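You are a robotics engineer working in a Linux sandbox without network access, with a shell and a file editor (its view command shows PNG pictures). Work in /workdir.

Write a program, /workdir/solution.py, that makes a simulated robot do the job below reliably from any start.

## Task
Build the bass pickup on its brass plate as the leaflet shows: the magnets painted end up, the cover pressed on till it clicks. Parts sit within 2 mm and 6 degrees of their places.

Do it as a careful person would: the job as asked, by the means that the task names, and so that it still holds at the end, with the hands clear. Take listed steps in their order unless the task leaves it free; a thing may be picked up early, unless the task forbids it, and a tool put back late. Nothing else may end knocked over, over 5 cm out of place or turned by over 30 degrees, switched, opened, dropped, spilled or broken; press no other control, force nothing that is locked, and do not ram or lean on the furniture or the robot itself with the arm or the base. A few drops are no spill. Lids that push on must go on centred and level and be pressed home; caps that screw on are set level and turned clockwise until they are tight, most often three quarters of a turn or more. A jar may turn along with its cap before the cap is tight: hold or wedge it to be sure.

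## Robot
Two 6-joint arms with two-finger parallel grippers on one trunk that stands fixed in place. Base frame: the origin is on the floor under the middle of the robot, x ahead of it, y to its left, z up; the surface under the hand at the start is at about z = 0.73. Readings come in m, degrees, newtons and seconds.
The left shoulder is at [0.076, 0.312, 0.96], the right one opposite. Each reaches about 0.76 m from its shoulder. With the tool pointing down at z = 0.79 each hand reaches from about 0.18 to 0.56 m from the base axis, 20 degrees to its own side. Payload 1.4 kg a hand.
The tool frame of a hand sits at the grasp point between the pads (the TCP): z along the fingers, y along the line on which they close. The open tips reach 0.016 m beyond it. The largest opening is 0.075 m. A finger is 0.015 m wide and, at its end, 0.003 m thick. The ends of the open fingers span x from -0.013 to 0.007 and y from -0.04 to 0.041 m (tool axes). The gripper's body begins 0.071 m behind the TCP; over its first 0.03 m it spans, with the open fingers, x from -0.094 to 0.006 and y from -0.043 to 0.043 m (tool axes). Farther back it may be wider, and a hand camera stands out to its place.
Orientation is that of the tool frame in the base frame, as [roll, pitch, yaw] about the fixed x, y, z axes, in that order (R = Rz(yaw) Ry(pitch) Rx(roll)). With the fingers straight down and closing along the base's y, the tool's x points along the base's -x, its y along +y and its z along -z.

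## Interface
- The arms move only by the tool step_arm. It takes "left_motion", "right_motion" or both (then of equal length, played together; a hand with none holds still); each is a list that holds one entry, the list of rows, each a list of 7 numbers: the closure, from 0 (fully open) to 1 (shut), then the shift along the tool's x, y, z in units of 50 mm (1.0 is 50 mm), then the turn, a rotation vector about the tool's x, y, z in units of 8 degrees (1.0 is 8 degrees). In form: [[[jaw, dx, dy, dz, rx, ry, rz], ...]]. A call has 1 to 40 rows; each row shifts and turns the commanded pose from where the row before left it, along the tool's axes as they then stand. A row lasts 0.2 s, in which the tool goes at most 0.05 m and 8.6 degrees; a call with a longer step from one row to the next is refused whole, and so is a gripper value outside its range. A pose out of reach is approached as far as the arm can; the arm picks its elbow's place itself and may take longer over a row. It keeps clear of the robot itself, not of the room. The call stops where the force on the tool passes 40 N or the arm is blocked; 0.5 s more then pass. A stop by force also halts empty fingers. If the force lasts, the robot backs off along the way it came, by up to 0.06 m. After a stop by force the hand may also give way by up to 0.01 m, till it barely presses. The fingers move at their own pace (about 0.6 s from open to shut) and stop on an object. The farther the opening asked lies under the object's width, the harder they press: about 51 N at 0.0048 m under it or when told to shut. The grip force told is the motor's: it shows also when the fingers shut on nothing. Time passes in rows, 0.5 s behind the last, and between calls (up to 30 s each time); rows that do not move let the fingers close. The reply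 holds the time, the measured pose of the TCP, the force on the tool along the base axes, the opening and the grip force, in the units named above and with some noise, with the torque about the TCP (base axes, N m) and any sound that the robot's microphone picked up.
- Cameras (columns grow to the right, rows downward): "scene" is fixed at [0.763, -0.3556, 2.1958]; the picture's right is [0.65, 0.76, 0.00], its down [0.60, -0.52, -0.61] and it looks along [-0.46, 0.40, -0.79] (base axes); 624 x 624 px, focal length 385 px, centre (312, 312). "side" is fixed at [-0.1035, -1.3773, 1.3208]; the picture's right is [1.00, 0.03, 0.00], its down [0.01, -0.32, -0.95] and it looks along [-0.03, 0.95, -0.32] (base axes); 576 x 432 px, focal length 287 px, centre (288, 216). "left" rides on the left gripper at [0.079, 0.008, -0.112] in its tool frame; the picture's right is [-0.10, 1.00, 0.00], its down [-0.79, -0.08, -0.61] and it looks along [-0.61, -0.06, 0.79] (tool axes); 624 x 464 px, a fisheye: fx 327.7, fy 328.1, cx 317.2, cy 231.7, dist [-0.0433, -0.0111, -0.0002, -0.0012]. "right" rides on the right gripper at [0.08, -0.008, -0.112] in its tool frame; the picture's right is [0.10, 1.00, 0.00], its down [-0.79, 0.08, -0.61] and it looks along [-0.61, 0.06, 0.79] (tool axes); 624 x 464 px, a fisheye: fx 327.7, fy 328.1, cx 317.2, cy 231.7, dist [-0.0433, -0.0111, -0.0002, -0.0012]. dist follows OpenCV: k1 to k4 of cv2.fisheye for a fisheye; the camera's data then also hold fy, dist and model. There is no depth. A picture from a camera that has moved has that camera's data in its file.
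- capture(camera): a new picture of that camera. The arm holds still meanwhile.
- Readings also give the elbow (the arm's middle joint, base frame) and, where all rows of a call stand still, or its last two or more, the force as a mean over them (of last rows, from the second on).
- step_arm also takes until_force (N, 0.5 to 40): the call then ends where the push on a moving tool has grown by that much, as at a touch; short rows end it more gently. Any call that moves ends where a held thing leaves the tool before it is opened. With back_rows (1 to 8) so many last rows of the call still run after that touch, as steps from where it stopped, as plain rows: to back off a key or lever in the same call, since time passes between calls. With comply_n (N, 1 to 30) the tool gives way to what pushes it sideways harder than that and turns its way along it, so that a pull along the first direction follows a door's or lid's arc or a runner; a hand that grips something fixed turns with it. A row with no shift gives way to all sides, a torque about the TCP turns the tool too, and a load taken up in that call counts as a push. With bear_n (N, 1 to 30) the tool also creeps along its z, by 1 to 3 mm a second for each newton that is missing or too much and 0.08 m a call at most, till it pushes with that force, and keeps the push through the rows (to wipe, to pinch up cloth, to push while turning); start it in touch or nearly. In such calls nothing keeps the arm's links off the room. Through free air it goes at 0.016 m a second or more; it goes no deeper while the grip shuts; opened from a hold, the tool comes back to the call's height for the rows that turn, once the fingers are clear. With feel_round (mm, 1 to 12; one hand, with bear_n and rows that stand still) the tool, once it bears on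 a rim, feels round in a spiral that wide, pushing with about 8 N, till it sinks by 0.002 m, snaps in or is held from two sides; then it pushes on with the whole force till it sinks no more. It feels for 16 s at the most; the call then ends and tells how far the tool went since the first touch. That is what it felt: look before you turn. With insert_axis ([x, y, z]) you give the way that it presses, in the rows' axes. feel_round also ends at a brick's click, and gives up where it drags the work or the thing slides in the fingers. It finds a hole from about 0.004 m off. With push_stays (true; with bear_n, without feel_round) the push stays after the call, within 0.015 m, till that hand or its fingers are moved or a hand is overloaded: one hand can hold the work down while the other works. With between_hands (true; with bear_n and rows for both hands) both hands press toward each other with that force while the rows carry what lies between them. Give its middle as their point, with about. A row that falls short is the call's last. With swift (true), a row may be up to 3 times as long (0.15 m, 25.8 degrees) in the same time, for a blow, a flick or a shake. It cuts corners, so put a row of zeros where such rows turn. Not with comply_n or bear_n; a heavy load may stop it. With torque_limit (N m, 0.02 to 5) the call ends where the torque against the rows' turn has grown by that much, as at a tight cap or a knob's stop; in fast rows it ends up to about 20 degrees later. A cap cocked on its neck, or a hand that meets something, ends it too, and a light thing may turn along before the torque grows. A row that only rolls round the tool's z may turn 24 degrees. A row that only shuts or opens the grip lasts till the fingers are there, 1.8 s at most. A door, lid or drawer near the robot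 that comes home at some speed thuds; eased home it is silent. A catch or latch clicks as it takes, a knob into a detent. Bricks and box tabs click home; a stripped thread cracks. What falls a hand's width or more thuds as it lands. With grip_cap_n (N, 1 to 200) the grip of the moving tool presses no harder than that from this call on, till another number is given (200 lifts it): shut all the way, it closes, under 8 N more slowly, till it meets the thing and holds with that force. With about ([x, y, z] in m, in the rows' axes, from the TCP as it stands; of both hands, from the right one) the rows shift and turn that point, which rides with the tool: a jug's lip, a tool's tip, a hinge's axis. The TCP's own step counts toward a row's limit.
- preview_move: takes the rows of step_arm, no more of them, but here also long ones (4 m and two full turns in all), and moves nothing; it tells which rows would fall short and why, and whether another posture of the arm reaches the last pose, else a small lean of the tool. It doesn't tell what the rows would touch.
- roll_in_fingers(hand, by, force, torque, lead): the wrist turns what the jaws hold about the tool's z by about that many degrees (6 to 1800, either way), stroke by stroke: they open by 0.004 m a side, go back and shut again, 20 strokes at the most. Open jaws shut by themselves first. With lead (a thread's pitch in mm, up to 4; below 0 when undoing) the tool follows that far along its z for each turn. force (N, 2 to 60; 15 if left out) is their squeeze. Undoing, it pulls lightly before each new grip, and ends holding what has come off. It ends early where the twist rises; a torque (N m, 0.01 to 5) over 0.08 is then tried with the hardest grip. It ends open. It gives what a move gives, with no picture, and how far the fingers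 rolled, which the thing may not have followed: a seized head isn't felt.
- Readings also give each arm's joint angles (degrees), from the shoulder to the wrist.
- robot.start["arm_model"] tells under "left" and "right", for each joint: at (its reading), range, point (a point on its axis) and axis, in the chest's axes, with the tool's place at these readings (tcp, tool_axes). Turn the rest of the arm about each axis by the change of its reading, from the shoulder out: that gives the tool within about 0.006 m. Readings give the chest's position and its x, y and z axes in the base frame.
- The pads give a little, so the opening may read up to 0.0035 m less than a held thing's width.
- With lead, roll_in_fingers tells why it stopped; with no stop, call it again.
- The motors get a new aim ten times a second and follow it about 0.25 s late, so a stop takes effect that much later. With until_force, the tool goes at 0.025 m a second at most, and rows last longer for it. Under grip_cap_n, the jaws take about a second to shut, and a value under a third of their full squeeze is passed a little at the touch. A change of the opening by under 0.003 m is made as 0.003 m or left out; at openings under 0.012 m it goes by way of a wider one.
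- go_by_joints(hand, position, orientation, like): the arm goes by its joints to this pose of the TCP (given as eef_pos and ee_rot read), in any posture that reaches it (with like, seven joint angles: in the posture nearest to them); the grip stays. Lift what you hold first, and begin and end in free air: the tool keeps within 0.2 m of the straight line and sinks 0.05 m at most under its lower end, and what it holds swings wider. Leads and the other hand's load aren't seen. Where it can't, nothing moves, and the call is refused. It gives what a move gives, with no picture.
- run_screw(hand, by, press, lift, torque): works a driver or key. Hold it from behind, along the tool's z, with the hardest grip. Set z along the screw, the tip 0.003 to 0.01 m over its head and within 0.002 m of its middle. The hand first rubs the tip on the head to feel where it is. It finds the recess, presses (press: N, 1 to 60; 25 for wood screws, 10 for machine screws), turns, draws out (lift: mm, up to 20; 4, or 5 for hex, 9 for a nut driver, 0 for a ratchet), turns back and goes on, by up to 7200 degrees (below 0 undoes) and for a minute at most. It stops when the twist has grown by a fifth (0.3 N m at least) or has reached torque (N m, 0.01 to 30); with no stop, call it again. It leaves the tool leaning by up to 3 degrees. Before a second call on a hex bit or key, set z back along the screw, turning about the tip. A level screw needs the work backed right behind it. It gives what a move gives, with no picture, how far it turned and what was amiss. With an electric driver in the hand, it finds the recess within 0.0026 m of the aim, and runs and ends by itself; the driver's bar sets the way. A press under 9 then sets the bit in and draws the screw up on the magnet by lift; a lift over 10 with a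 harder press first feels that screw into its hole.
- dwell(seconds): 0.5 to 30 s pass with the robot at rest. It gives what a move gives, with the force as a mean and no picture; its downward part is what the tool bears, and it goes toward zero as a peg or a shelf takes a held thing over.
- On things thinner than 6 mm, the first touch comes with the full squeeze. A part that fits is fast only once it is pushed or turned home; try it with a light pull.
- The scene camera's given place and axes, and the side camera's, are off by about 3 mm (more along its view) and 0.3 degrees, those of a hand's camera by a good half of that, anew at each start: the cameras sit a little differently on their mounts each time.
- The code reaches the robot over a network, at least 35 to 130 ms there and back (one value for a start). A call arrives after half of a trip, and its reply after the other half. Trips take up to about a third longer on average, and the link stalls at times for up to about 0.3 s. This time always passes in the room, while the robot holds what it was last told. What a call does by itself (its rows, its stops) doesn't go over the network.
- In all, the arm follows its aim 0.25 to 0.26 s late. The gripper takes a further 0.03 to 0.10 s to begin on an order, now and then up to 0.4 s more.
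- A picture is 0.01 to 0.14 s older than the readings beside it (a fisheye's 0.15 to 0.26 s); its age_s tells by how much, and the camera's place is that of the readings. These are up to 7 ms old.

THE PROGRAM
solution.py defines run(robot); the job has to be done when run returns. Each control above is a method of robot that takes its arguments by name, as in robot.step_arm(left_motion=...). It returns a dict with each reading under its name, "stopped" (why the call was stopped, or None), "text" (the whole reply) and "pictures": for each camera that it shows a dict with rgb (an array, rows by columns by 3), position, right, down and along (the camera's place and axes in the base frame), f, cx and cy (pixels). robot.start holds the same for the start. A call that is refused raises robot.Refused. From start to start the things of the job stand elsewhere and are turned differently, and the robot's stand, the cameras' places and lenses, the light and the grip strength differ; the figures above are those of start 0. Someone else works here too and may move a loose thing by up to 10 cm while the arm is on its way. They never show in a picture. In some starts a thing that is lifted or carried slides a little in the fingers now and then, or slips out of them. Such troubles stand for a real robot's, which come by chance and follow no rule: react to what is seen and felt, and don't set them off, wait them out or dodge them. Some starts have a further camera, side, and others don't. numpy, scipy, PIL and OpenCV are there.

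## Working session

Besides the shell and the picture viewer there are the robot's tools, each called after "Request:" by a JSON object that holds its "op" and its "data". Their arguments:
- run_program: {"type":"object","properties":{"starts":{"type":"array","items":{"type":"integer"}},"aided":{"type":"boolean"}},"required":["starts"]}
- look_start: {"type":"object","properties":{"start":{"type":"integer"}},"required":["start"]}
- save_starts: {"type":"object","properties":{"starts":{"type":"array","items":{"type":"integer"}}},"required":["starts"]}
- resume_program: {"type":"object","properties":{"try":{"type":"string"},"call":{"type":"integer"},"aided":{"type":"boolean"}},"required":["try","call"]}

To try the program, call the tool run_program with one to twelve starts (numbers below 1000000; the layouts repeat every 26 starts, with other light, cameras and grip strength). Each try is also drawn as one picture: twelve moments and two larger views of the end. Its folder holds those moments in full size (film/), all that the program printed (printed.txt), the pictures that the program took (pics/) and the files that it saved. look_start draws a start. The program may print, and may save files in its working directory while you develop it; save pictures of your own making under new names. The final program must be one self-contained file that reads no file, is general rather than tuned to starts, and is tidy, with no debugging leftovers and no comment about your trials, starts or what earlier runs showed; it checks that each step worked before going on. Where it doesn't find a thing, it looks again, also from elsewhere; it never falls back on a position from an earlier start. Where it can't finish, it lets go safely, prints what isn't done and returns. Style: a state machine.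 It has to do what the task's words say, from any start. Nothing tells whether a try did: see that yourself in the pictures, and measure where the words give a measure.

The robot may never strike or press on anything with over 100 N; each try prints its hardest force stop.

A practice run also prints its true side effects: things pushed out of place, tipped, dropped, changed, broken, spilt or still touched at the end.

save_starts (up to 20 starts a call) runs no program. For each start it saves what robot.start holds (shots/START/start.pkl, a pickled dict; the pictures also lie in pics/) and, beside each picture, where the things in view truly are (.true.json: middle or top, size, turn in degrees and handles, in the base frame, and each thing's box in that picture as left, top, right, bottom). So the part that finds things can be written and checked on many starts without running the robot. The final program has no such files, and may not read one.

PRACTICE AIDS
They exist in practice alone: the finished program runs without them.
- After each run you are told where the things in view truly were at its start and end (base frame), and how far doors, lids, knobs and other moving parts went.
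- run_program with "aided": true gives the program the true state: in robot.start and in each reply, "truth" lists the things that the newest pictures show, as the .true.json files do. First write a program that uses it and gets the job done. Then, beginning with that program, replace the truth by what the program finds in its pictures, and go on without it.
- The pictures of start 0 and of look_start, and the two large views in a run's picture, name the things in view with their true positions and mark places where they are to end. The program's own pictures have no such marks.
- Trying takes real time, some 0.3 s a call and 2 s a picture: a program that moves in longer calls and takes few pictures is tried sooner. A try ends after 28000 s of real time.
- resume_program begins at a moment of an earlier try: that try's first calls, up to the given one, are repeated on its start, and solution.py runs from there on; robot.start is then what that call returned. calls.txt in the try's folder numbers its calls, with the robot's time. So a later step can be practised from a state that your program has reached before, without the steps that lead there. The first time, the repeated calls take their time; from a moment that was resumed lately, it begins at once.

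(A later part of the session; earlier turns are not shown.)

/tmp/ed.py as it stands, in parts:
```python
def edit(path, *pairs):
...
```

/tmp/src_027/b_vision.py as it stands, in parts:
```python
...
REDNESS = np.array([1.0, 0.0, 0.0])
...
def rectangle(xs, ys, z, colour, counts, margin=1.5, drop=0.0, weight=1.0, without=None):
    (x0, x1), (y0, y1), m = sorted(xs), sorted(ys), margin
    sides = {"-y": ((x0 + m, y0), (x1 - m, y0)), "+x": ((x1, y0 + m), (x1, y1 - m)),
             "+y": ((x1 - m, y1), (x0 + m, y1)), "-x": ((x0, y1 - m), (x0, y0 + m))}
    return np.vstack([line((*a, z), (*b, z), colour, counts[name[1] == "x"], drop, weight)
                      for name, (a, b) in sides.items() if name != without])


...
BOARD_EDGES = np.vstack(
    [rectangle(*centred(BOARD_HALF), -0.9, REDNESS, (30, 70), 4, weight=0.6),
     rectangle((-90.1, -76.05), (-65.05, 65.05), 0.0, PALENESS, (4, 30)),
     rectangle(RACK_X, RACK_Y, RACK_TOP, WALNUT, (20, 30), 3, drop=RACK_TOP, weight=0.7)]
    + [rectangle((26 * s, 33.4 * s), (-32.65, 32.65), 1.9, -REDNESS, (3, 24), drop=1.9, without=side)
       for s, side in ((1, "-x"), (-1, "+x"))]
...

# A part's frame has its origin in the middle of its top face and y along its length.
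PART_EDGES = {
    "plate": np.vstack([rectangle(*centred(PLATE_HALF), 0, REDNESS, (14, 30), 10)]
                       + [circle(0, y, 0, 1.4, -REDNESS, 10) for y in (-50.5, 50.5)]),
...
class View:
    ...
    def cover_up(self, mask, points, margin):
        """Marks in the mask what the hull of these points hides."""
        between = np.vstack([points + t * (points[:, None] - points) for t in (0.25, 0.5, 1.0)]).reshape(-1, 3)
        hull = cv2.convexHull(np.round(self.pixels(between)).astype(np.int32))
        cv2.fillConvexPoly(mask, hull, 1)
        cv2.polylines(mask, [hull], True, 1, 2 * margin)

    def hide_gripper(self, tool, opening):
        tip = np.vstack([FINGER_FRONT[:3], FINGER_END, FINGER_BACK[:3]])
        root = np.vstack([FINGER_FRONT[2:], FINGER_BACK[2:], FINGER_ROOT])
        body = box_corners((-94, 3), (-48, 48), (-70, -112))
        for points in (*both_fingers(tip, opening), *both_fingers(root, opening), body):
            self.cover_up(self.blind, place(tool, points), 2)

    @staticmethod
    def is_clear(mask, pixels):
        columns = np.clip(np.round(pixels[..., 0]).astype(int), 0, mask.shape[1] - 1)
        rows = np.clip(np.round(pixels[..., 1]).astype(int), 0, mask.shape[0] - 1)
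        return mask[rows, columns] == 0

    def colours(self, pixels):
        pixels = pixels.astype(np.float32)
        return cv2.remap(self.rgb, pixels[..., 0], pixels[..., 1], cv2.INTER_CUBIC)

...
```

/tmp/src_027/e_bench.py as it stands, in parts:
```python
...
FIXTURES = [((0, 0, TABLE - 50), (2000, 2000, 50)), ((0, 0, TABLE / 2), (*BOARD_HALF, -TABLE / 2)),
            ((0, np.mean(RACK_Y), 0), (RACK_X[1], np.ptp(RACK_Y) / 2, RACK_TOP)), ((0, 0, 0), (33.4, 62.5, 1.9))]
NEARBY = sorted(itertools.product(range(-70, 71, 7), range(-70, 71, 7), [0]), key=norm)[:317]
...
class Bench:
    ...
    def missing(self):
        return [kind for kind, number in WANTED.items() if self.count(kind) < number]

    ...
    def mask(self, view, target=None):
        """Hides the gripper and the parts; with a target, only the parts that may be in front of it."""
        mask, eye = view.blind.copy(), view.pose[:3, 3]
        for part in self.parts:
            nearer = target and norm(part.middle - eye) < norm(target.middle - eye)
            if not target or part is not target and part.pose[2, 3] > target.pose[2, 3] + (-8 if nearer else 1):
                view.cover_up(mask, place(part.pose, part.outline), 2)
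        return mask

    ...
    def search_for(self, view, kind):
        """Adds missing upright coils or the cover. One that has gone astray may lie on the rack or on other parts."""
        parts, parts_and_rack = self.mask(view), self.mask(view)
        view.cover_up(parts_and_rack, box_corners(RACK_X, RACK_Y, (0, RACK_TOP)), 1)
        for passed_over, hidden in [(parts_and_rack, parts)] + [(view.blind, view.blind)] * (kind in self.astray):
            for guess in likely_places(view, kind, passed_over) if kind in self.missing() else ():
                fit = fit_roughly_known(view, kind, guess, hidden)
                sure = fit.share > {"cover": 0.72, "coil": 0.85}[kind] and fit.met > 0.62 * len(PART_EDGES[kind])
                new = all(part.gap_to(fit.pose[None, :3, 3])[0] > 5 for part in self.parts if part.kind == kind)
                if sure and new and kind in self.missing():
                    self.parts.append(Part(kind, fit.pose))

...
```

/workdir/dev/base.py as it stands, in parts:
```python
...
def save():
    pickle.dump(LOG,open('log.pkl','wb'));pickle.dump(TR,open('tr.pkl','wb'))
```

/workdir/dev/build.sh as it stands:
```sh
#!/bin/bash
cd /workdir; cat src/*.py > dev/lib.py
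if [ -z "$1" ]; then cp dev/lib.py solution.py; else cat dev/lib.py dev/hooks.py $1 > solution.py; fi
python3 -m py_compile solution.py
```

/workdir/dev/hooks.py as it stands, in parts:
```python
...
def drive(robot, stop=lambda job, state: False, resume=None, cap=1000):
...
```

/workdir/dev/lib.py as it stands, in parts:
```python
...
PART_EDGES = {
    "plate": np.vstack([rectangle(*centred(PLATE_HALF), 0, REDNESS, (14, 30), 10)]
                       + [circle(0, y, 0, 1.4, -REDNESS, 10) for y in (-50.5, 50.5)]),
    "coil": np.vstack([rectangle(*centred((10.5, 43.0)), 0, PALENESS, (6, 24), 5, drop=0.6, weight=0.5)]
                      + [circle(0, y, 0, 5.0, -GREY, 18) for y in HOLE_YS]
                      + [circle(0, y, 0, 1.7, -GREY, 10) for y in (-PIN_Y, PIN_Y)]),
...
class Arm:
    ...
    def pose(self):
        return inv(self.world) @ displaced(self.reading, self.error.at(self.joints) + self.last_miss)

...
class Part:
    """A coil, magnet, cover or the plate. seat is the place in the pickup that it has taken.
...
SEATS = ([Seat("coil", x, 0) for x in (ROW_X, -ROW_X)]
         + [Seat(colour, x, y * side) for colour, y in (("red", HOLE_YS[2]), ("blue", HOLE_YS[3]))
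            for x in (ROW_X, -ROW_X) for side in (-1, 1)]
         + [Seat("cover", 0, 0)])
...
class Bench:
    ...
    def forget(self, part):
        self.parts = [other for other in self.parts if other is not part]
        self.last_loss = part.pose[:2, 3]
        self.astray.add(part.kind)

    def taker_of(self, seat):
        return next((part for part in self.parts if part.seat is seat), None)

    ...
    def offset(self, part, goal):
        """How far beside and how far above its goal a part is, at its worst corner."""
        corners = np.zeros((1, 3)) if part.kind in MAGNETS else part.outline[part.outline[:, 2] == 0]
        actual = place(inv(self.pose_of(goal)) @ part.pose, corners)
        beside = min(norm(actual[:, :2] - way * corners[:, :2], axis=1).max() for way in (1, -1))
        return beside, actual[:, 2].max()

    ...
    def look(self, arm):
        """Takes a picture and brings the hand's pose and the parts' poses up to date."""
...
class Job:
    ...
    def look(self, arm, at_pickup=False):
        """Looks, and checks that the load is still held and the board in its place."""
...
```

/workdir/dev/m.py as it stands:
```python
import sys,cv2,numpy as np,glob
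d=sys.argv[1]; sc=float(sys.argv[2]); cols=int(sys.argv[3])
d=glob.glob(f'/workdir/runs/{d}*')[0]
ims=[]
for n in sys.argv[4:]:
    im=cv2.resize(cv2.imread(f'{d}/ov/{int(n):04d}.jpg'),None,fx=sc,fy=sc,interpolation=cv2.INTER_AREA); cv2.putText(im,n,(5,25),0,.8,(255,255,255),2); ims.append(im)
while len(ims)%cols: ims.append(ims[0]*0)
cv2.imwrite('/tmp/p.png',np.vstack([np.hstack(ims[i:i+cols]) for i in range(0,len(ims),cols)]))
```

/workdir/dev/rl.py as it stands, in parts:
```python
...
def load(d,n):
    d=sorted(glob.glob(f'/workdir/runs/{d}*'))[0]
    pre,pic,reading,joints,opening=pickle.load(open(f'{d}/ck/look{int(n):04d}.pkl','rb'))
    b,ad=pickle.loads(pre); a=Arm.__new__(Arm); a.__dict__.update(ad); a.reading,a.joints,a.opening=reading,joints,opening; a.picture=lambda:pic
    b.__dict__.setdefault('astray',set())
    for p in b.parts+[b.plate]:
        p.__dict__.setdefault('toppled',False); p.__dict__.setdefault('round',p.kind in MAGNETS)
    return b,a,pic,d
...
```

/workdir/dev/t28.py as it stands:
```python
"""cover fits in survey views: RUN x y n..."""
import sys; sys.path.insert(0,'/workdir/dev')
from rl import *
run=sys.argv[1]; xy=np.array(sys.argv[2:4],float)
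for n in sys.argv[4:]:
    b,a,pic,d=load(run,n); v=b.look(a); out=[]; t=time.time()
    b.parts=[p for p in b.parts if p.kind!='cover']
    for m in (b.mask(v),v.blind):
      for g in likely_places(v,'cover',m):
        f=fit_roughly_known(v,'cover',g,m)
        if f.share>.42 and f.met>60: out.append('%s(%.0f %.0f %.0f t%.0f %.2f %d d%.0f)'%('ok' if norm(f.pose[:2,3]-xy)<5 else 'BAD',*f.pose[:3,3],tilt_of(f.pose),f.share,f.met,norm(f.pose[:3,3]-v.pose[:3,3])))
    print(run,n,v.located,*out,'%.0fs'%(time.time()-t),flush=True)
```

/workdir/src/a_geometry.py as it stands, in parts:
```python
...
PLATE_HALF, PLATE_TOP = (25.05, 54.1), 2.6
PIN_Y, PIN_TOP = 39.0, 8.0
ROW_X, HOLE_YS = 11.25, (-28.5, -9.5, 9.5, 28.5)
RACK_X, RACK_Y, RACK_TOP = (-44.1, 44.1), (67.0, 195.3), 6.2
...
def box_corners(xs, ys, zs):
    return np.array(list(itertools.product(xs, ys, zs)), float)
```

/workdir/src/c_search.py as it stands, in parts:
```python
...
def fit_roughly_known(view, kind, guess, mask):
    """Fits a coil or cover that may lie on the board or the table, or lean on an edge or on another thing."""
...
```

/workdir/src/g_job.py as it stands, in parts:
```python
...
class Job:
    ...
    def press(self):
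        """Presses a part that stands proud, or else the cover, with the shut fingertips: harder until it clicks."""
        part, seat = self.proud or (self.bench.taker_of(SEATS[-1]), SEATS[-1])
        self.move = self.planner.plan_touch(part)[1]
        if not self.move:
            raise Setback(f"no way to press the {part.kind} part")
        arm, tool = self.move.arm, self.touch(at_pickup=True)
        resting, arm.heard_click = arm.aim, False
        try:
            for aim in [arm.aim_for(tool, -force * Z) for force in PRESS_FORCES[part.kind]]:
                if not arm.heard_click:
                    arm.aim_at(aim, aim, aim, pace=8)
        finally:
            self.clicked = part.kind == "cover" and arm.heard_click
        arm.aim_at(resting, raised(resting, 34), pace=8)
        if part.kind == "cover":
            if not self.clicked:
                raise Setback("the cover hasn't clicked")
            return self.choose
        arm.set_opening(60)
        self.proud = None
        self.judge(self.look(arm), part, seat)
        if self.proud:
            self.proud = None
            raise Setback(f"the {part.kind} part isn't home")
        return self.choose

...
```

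```bash
cd /workdir && python3 - <<'EOF'
import sys; sys.path.insert(0,'/workdir/dev'); from ed import edit
edit('src/a_geometry.py',
('''PIN_Y, PIN_TOP''','''NEST_TOP = 1.9
NEST_BLOCKS = {"-x": ((26, 33.4), (-32.65, 32.65)), "+x": ((-33.4, -26), (-32.65, 32.65)),  # by their inner sides
               "-y": ((-15.25, 15.25), (55, 62.45)), "+y": ((-15.25, 15.25), (-62.45, -55))}
PIN_Y, PIN_TOP'''))
edit('src/b_vision.py',
(('''    + [rectangle((26 * s''','''

# A part's frame'''),'''    + [rectangle(xs, ys, NEST_TOP, -REDNESS, (3, 24) if "x" in inner else (14, 3), drop=NEST_TOP, without=inner)
       for inner, (xs, ys) in NEST_BLOCKS.items()])'''),
('''    @staticmethod
    def is_clear(''','''    def for_kind(self, mask, kind):
        """A copy of a mask. For the cover it also hides the nest's blocks, which are just as dark."""
        mask = mask.copy()
        for xs, ys in NEST_BLOCKS.values() if kind == "cover" else ():
            self.cover_up(mask, box_corners(xs, ys, (0, NEST_TOP)), 2)
        return mask

    @staticmethod
    def is_clear('''))
edit('src/e_bench.py',
("((0, 0, 0), (33.4, 62.5, 1.9))]","((0, 0, 0), (33.4, 62.5, NEST_TOP))]"),
("mask, eye = view.blind.copy(), view.pose[:3, 3]","mask, eye = view.for_kind(view.blind, target and target.kind), view.pose[:3, 3]"),
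(('''        parts, parts_and_rack = self.mask''','''                new = all('''),
'''        parts, gripper = view.for_kind(self.mask(view), kind), view.for_kind(view.blind, kind)
        parts_and_rack = parts.copy()
        view.cover_up(parts_and_rack, box_corners(RACK_X, RACK_Y, (0, RACK_TOP)), 1)
        for passed_over, hidden in [(parts_and_rack, parts)] + [(gripper, gripper)] * (kind in self.astray):
            for guess in likely_places(view, kind, passed_over) if kind in self.missing() else ():
                fit = fit_roughly_known(view, kind, guess, hidden)
                sure = fit.share > {"cover": 0.7, "coil": 0.85}[kind] and fit.met > {"cover": 105, "coil": 94}[kind]
'''))
EOF
python3 - <<'EOF'
import sys; sys.path.insert(0,'/workdir/dev'); import lib, numpy as np; np.save('/tmp/be.npy',lib.BOARD_EDGES)
EOF
dev/build.sh dev/r1.py; python3 - <<'EOF'
import sys; sys.path.insert(0,'/workdir/dev'); import lib, numpy as np; a=np.load('/tmp/be.npy'); print(a.shape, lib.BOARD_EDGES.shape, abs(a-lib.BOARD_EDGES).max())
EOF
sed -i "s/for m in (b.mask(v),v.blind):/for m in (v.for_kind(b.mask(v),'cover'),v.for_kind(v.blind,'cover')):/" dev/t28.py
N=$(ls runs/027_start59/ck | grep look | sed 's/look0*//; s/.pkl//' | awk '$1>501 && $1<558'); python3 dev/t28.py 027_start59 -1.3 -10 $N > /tmp/a1.txt & (python3 dev/t28.py 027_start59 -11 -37 480; python3 dev/t28.py 027_start52 18 -68 411;  python3 dev/t28.py 027_start52 22 -33 441; python3 dev/t28.py 027_start74 -40 -9 388; python3 dev/t28.py 027_start75 23 -73 404; python3 dev/t28.py 027_start75 18 -27 430; python3 dev/t28.py 027_start73 -53 -62 377;); wait; cat /tmp/a1.txt
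```

```text
(468, 11) (468, 11) 0.0
027_start59 480 True ok(-11 -36 30 t17 0.86 154 d194) 5s
027_start52 411 True ok(18 -68 25 t20 0.84 144 d205) ok(18 -68 25 t20 0.82 155 d205) 3s
027_start52 441 True ok(22 -33 25 t29 0.92 120 d194) ok(22 -33 26 t29 0.89 160 d193) 4s
027_start74 388 True ok(-40 -9 25 t29 0.99 148 d193) ok(-40 -9 26 t29 0.98 181 d193) 3s
027_start75 404 True ok(23 -73 23 t21 0.86 160 d201) ok(23 -73 22 t22 0.86 165 d201) 5s
027_start75 430 True ok(18 -27 27 t22 0.94 163 d189) 6s
027_start73 377 True ok(-53 -62 17 t4 0.95 190 d205) ok(-53 -62 17 t4 0.95 190 d205) 3s
027_start59 505 True ok(-2 -10 25 t9 0.81 117 d198) 5s
027_start59 509 True ok(-1 -10 25 t9 0.77 112 d194) 4s
027_start59 513 True ok(-1 -10 26 t9 0.81 130 d211) 5s
027_start59 517 True BAD(177 -344 6 t1 0.43 75 d546) BAD(177 -344 6 t1 0.43 75 d546) 4s
027_start59 521 True 3s
027_start59 525 True BAD(18 146 21 t25 0.46 67 d215) BAD(-6 -13 16 t15 0.55 78 d274) BAD(18 146 21 t25 0.46 67 d215) 6s
027_start59 529 True BAD(2 169 14 t14 0.44 80 d231) BAD(2 169 14 t14 0.44 80 d231) 5s
027_start59 534 True 4s
027_start59 538 True 3s
027_start59 543 True 3s
027_start59 548 True 2s
027_start59 553 True BAD(4 171 15 t12 0.50 66 d224) BAD(4 171 15 t12 0.50 66 d224) 5s
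```

```bash
cd /workdir && sed -n '/STATE 441 t673 approach/,/STATE 538/p' runs/027_start52/log.txt | cut -c1-230 | sed 's/corr \[[^]]*\]//' | grep -v "parts plate" | head -80
```

```text
STATE 441 t673 approach right cover(21.9 -32.8 24.9 y-21.5 t28.9) pitch 42 open 63 spin 0 way [0.5 0.5 0. ] 
 look 445 r ok  op 62.6 board:281/310,..83..,281/310 cover:184/204  
 look 448 r ok  op 62.6 board:269/293,266/292 cover:180/204  
  MISS [ 0.04  1.51  3.31  0.03 -0.14  0.15] lead [ 0.27 -4.74 -2.77]
STATE 448 t690 surround 
 look 451 r ok  op 62.6 board:255/270,256/270 cover:172/197  
  MISS [ 0.02 -0.06 -1.41  0.15  0.05  0.11] lead [ 0.12 -4.35 -1.1 ]
STATE 451 t694 grasp 
 look 454 r ok  op 49.9 board:256/268,256/267 cover:52/176,..34..,41/175  
  TRUTH moved black pickup cover [565. -82. 758.] [567. -82. 759.]
  DEPTH 12.6 of 8.5
 look 459 r ok  op 49.3 board:257/271,257/271 cover:58/178,..34..,44/178  
  DEPTH 7.2 of 8.5
STATE 460 t704 carry 
 look 463 r ok  op 49.3 board:242/254,241/254 cover:40/178,49/182 plate:30/45 load cover(18.3 -33.4 56.4 y-21.4 t17.4) [-0.37  0.   13.09] 
 look 466 r ok  op 48.0 board:226/226,226/227 cover:58/177,55/176 load cover(-1.3 0.8 44.3 y-0.5 t0.8) [-0.37  0.   13.09] 
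STATE 466 t709 slip_in 
 look 469 r ok  op 48.0 board:215/215,215/215 cover:57/177,55/178 load cover(-2.9 1.5 45.1 y0.6 t5.7) [-0.37  0.   13.09] 
  MISS [ 1.35  4.48  7.04 -0.37 -1.    0.44] lead [ 0.41 -4.19 -0.42]
 look 473 r ok  op 48.0 board:229/256,..83..,230/256 cover:57/177,45/177 load cover(1.5 0.1 28.5 y0.0 t0.6) [-0.37  0.   13.09] 
  OFF cover [ 1.99 10.42] [ 1.96 -0.08  9.88] t0.6
 look 476 r ok  op 48.0 board:226/257,225/257 cover:56/177,53/178 load cover(1.7 0.3 28.4 y0.0 t0.7) [-0.37  0.   13.09] 
  OFF cover [ 2.2  10.33] [2.18 0.12 9.75] t0.7
 look 480 r ok  op 48.0 board:219/220,220/220 cover:53/177,61/176 load cover(-4.5 -2.1 38.9 y0.3 t5.2) [-0.37  0.   13.09] 
  MISS [ 0.18  1.37  0.83  0.01 -0.25  0.2 ] lead [-0.37 -4.37 -2.37]
 look 484 r ok  op 48.0 board:222/246,..83..,222/245 cover:46/177,49/182 load cover(1.2 0.9 28.3 y-0.0 t0.9) [-0.37  0.   13.09] 
  OFF cover [ 1.87 10.44] [1.67 0.81 9.68] t0.9
 look 487 r ok  op 48.0 board:219/250,221/251 cover:51/178,55/181 load cover(1.6 1.0 28.2 y-0.1 t0.9) [-0.37  0.   13.09] 
  OFF cover [ 2.22 10.28] [2.02 0.82 9.55] t0.9
 look 491 r ok  op 48.0 board:218/218,218/218 cover:38/177,53/175 load cover(-3.4 -0.8 37.5 y0.3 t5.0) [-0.37  0.   13.09] 
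  MISS [ 0.3   1.75 -0.55  0.2   0.12  0.27] lead [-0.28 -5.68 -1.52]
 look 495 r ok  op 48.0 board:212/238,..83..,211/239 cover:49/177,45/177 load cover(1.5 0.7 28.4 y0.1 t1.0) [-0.37  0.   13.09] 
  OFF cover [ 2.16 10.64] [1.95 0.6  9.8 ] t1.0
 look 498 r ok  op 48.0 board:219/237,219/236 cover:44/177,55/177 load cover(1.8 0.8 28.3 y0.1 t1.0) [-0.37  0.   13.09] 
  OFF cover [ 2.44 10.52] [2.23 0.7  9.68] t1.0
 look 502 r ok  op 48.0 board:216/216,216/216 cover:55/177,59/175 load cover(-4.1 -3.5 37.6 y0.4 t4.8) [-0.37  0.   13.09] 
  MISS [ 0.59  0.   -0.48 -0.11  0.16  0.29] lead [-1.03 -4.09 -1.47]
 look 506 r ok  op 48.0 board:221/254,..83..,218/252 cover:44/178,51/177 load cover(1.9 -0.4 28.7 y-0.2 t0.9) [-0.37  0.   13.09] 
  OFF cover [ 2.58 10.84] [ 2.38 -0.49 10.12] t0.9
 look 509 r ok  op 48.0 board:226/255,224/256 cover:38/178,46/177 load cover(2.0 -0.2 28.4 y-0.2 t0.9) [-0.37  0.   13.09] 
  OFF cover [ 2.59 10.51] [ 2.44 -0.29  9.76] t0.9
 look 513 r ok  op 48.0 board:214/214,214/214 cover:40/176,60/177 load cover(-2.5 -3.1 40.6 y0.3 t5.2) [-0.37  0.   13.09] 
  MISS [ 1.68 -0.09  2.59  0.14 -0.22  0.25] lead [-2.45 -4.54 -4.82]
 look 517 r ok  op 48.0 board:219/247,..83..,219/247 cover:39/178,54/181 load cover(1.3 0.5 28.1 y-0.1 t1.0) [-0.37  0.   13.09] 
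  OFF cover [ 1.94 10.27] [1.8  0.41 9.48] t1.0
 look 520 r ok  op 48.0 board:223/251,224/251 cover:43/178,61/182 load cover(1.7 0.9 27.9 y-0.1 t1.0) [-0.37  0.   13.09] 
  OFF cover [ 2.32 10.12] [2.13 0.73 9.26] t1.0
STATE 521 t793 recover !! 3 the cover part doesn't go into its seat
STATE 523 t794 choose 
STATE 523 t794 place_anew 
 look 525 r ok  op 48.0 board:242/242,242/242 cover:38/179,73/181 load cover(-5.0 -2.4 48.8 y0.0 t1.6) [-0.37  0.   13.09] 
STATE 525 t796 carry 
 look 527 r ok  op 48.0 board:242/242,242/242 cover:38/179,73/181 load cover(-5.0 -2.4 48.9 y0.0 t1.6) [-0.37  0.   13.09] 
 look 530 r ok  op 48.0 board:213/249,..83..,210/247 cover:49/177,63/176 load cover(-1.6 -125.8 42.9 y0.1 t0.6) [-0.37  0.   13.09] 
STATE 530 t800 set_down 
 look 533 r ok  op 48.0 board:213/264,210/263 cover:41/178,96/183 load cover(1.3 -129.4 30.9 y0.4 t0.7) [-0.37  0.   13.09] 
  MISS [ 1.32  0.65  6.89  0.3  -0.64  0.42] lead [-2.18 -3.31 -0.57]
STATE 534 t808 release 
 look 538 r ok  op 63.0 board:275/321,271/316 cover:195/200  
  TRUTH moved black pickup cover [ 548. -180.  758.] [ 547. -180.  747.]
STATE 538 t811 choose 
```

```bash
cd /workdir && python3 dev/m.py 027_start52 0.5 3 451 454 459 463 466 473; grep -E "load cover" runs/027_start7{3,4,5,6,7}/log.txt | awk '{print $1, $3, $0}' | sed 's/corr \[[^]]*\]//' | grep -o "start7.\|cover:[0-9/,.]*\|op [0-9.]*\|\[[^]]*\] *$" | paste - - - - | uniq -f3 -c | cut -c1-100 | head -50
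```

```text
      1 start73	start73	op 48.9	cover:135/174,137/174
      1 [-0.99 -0.03  8.81] 	start73	start73	op 58.8
      1 cover:24/204,33/204	[-0.99 -0.03  8.81] 	start73	start73
      1 op 48.9	cover:151/175	[-0.16 -0.06 11.13] 	start73
      1 start73	op 58.8	cover:22/204,30/204	[-0.16 -0.06 11.13] 
      1 start73	start73	op 48.9	cover:154/177
      1 [ 0.37  0.06 10.06] 	start73	start73	op 48.9
      1 cover:146/176,146/176	[ 0.32  0.05 10.02] 	start73	start73
      1 op 48.9	cover:126/176,124/176	[0.37 0.03 9.81] 	start73
      1 start73	op 48.9	cover:84/177,91/177	[0.37 0.03 9.81] 
      1 start74	start74	op 48.9	cover:168/172
      1 [ 1.32 -0.01 10.23] 	start74	start74	op 58.7
      1 cover:35/204,43/204	[ 1.32 -0.01 10.23] 	start74	start74
      1 op 48.6	cover:161/171	[-2.34 -0.13 11.44] 	start74
      1 start74	op 58.7	cover:36/196,38/197	[-2.34 -0.13 11.44] 
      1 start74	start74	op 48.7	cover:141/173,140/173
      1 [ 0.83 -0.03 11.23] 	start74	start74	op 48.7
      1 cover:126/173,128/173	[ 0.87 -0.01 11.3 ] 	start74	start74
      1 op 48.7	cover:135/173,136/173	[ 0.93 -0.01 10.96] 	start74
      1 start74	op 48.7	cover:104/174,106/173	[ 0.96  0.03 10.74] 
      1 start74	start74	op 48.7	cover:104/173,105/173
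      1 [ 0.94  0.04 10.9 ] 	start74	start74	op 48.7
      1 cover:136/173,137/173	[ 0.82 -0.01 11.07] 	start74	start74
      1 op 48.7	cover:102/174,100/174	[ 0.96  0.04 10.87] 	start74
      1 start74	op 48.7	cover:95/174,96/174	[ 0.96  0.04 10.87] 
      1 start74	start74	op 48.7	cover:135/174,136/174
      1 [ 0.99  0.06 10.91] 	start74	start74	op 48.7
      1 cover:105/173,104/173	[ 0.97  0.03 10.84] 	start74	start74
      1 op 48.7	cover:105/174,107/174	[ 0.96  0.05 10.82] 	start74
      1 start74	op 48.7	cover:135/173,133/173	[ 0.93  0.   10.92] 
      1 start74	start74	op 48.7	cover:101/173,104/174
      1 [ 0.99  0.04 10.76] 	start74	start74	op 48.7
      1 cover:75/173,84/173	[ 0.99  0.04 10.76] 	start75	start75
      1 op 48.6	cover:146/176,146/176	[-1.24  0.1  12.99] 	start75
      1 start75	op 58.6	cover:20/198,29/198	[-1.24  0.1  12.99] 
      1 start75	start75	op 48.6	cover:155/176
      1 [-0.45  0.09 11.94] 	start75	start75	op 58.6
      1 cover:32/200,37/204	[-0.45  0.09 11.94] 	start75	start75
      1 op 48.6	cover:158/175	[-1.16  0.11 11.93] 	start75
      1 start75	op 48.6	cover:156/175	[-1.22  0.09 12.04] 
      1 start75	start75	op 48.6	cover:149/174
      1 [-1.41  0.1  12.27] 	start75	start75	op 48.6
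      1 cover:144/174,101/174	[-1.36  0.12 12.15] 	start75	start75
      1 op 48.6	cover:133/174,96/174	[-1.37  0.15 12.19] 	start75
      1 start75	op 48.6	cover:146/174,146/174	[-1.17  0.07 12.  ] 
      1 start75	start75	op 48.6	cover:142/174,102/174
      1 [-1.38  0.1  12.16] 	start75	start75	op 48.6
      1 cover:145/174,99/174	[-1.38  0.12 12.16] 	start75	start75
      1 op 48.6	cover:151/174	[-1.21  0.1  12.03] 	start75
      1 start75	op 48.6	cover:110/174,108/173	[-1.61  0.12 12.51] 
```

View /tmp/p.png

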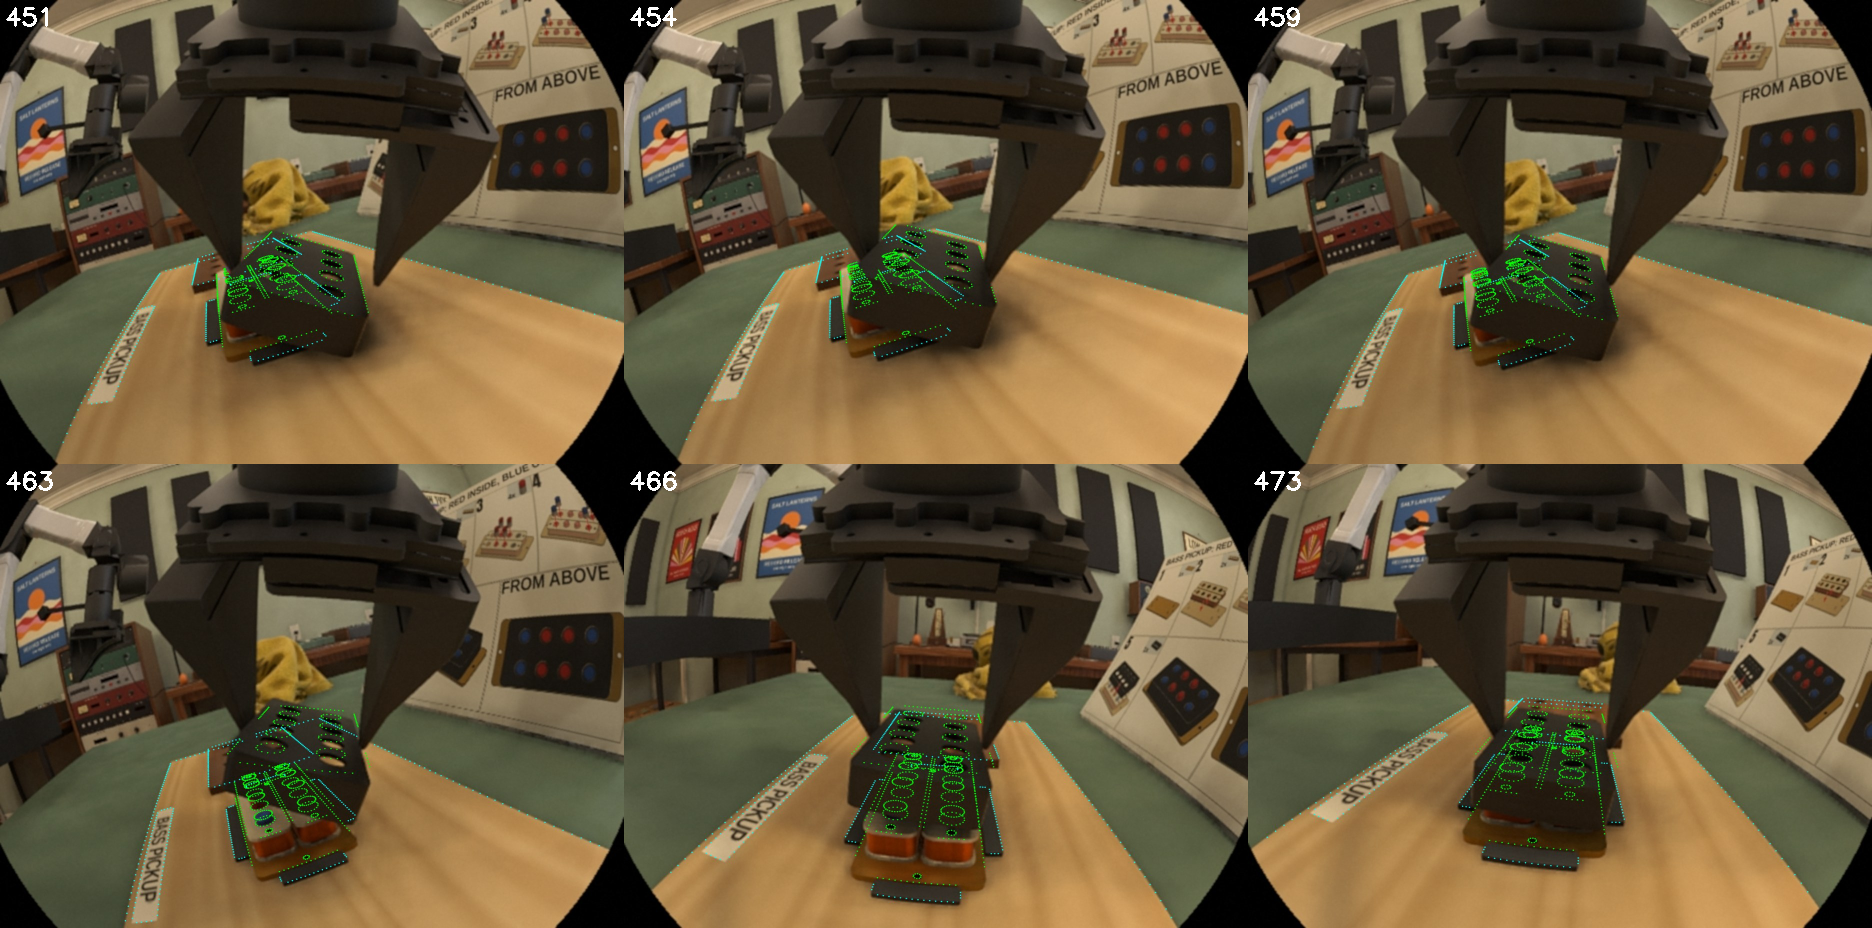

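```bash
cd /workdir && cat > dev/t29.py <<'EOF'
"""the cover after its release on the pickup"""
import sys,re; sys.path.insert(0,'/workdir/dev')
from rl import *
for run in sys.argv[1:]:
    L=open(f'/workdir/runs/{run}/log.txt').read().split('\n')
    ps=[i for i,l in enumerate(L) if l.startswith('STATE') and l.split()[3]=='press']
    if not ps: continue
    i=ps[-1]; ns=[int(l.split()[1]) for l in L[:i] if l.startswith(' look')][-1:]+[int(l.split()[1]) for l in L[i:] if l.startswith(' look')]
    out=[]
    for n in ns:
        b,a,pic,d=load(run,n); v=b.look(a); c=[p for p in b.parts if p.kind=='cover'][0]; m=b.mask(v,c)
        f=v.fit(c.pose,PART_EDGES['cover'],(4,3,2),(3,3,2,3,3,3),m)
        if f.share<.85: f=max(f,v.fit(c.pose,PART_EDGES['cover'],(14,10,6,4,3,2),(3,3,2,3,3,3),m),key=lambda f:f.met)
        out.append('%d/%d off %.1f %.1f'%(f.met,f.shown,*b.offset(Part('cover',f.pose),SEATS[-1])))
    F=[re.findall(r'\[([^]]*)\]',l)[0].split()[2] for l in L[i:] if 'FORCE' in l]
    print(run,' | '.join(out),'F',*F,'BLOCKED' if any('blocked' in l for l in L[i:]) else '',flush=True)
EOF
python3 dev/t29.py $(cd runs; ls -d 025_* 027_*)
```

```text
025_start55 36/44 off 0.4 1.7 | 24/27 off 0.7 1.1 | 27/28 off 0.7 0.8 F 11.3 18.6 
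025_start56 56/64 off 0.9 1.6 | 41/48 off 0.6 1.8 | 53/62 off 0.5 2.1 F 13.7 21.1 28.1 
025_start57 51/75 off 0.3 2.3 | 42/52 off 0.3 1.5 | 31/40 off 1.3 1.6 F 12. 
025_start60 40/49 off 0.4 2.7 | 27/30 off 0.4 2.4 | 50/56 off 0.3 1.9 F 11.7 19.7 27.3 
025_start62 42/62 off 0.9 1.6 | 27/44 off 1.9 0.2 | 31/35 off 0.9 1.1 F 13.2 18.9 
025_start63 48/77 off 1.1 2.4 | 62/63 off 1.0 1.8 | 61/69 off 1.1 1.8 F 12.5 BLOCKED
025_start64 69/86 off 3.0 5.3 | 49/55 off 1.2 2.1 | 50/52 off 1.9 3.3 F 12.8 21.3 
025_start65 44/58 off 1.5 2.3 | 36/44 off 1.6 2.1 | 36/42 off 1.6 2.7 F 13. 19.7 
025_start67 58/77 off 2.2 5.7 | 59/64 off 1.4 3.2 | 60/64 off 2.3 3.4 F 11.7 
025_start69 59/77 off 2.0 5.5 | 52/65 off 1.2 3.1 | 60/68 off 4.1 4.8 F 11.6 BLOCKED
025_start70 53/61 off 0.7 1.6 | 66/85 off 0.9 1.3 | 64/84 off 1.1 1.5 F 12.7 19.2 26.3 
025_start71 44/57 off 0.9 4.0 | 50/54 off 1.4 3.0 | 44/56 off 1.4 2.9 F 12.5 
027_start52 63/98 off 1.9 5.8 | 50/60 off 1.4 3.7 | 51/62 off 0.9 1.9 F 12.4 19.7 25.5 
027_start73 34/36 off 0.4 1.4 | 30/31 off 0.5 1.4 | 30/31 off 0.5 1.4 F 12.5 
027_start74 50/65 off 1.4 3.4 | 63/71 off 1.3 3.1 | 60/66 off 1.4 2.7 F 12.8 BLOCKED
027_start75 60/88 off 1.5 3.5 | 29/43 off 1.1 0.9 | 39/48 off 1.4 -0.4 F 12. 19.4 
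027_start76 52/58 off 0.8 1.4 | 49/54 off 1.7 2.2 | 49/56 off 1.6 1.9 F 12.5 20.6 
027_start77 56/62 off 0.3 1.5 | 65/74 off 0.3 1.5 | 51/52 off 0.9 2.3 F 13.8 20.7 26.7 
```

```bash
cd /workdir && python3 - <<'EOF'
import sys; sys.path.insert(0,'/workdir/dev'); from ed import edit
edit('src/g_job.py',
('''        finally:
            self.clicked = part.kind == "cover" and arm.heard_click
''','''        finally:
            self.clicked = part.kind == "cover" and arm.heard_click
            if part.kind == "cover" and not self.clicked:
                self.bench.forget(part)
'''),
('''        """Presses a part that stands proud, or else the cover, with the shut fingertips: harder until it clicks."""
''','''        """Presses a part that stands proud, or else the cover, with the shut fingertips: harder until it clicks.

        A cover that doesn't click may lie askew, so it is sought and put on anew.
        """
'''))
EOF
cat > dev/r13.py <<'EOF'
def run(robot):
    drive(robot, cap=700, stop=lambda job, state: job.bench.taker_of(SEATS[1]))
EOF
dev/build.sh dev/r13.py
```

```text
(no output)
```

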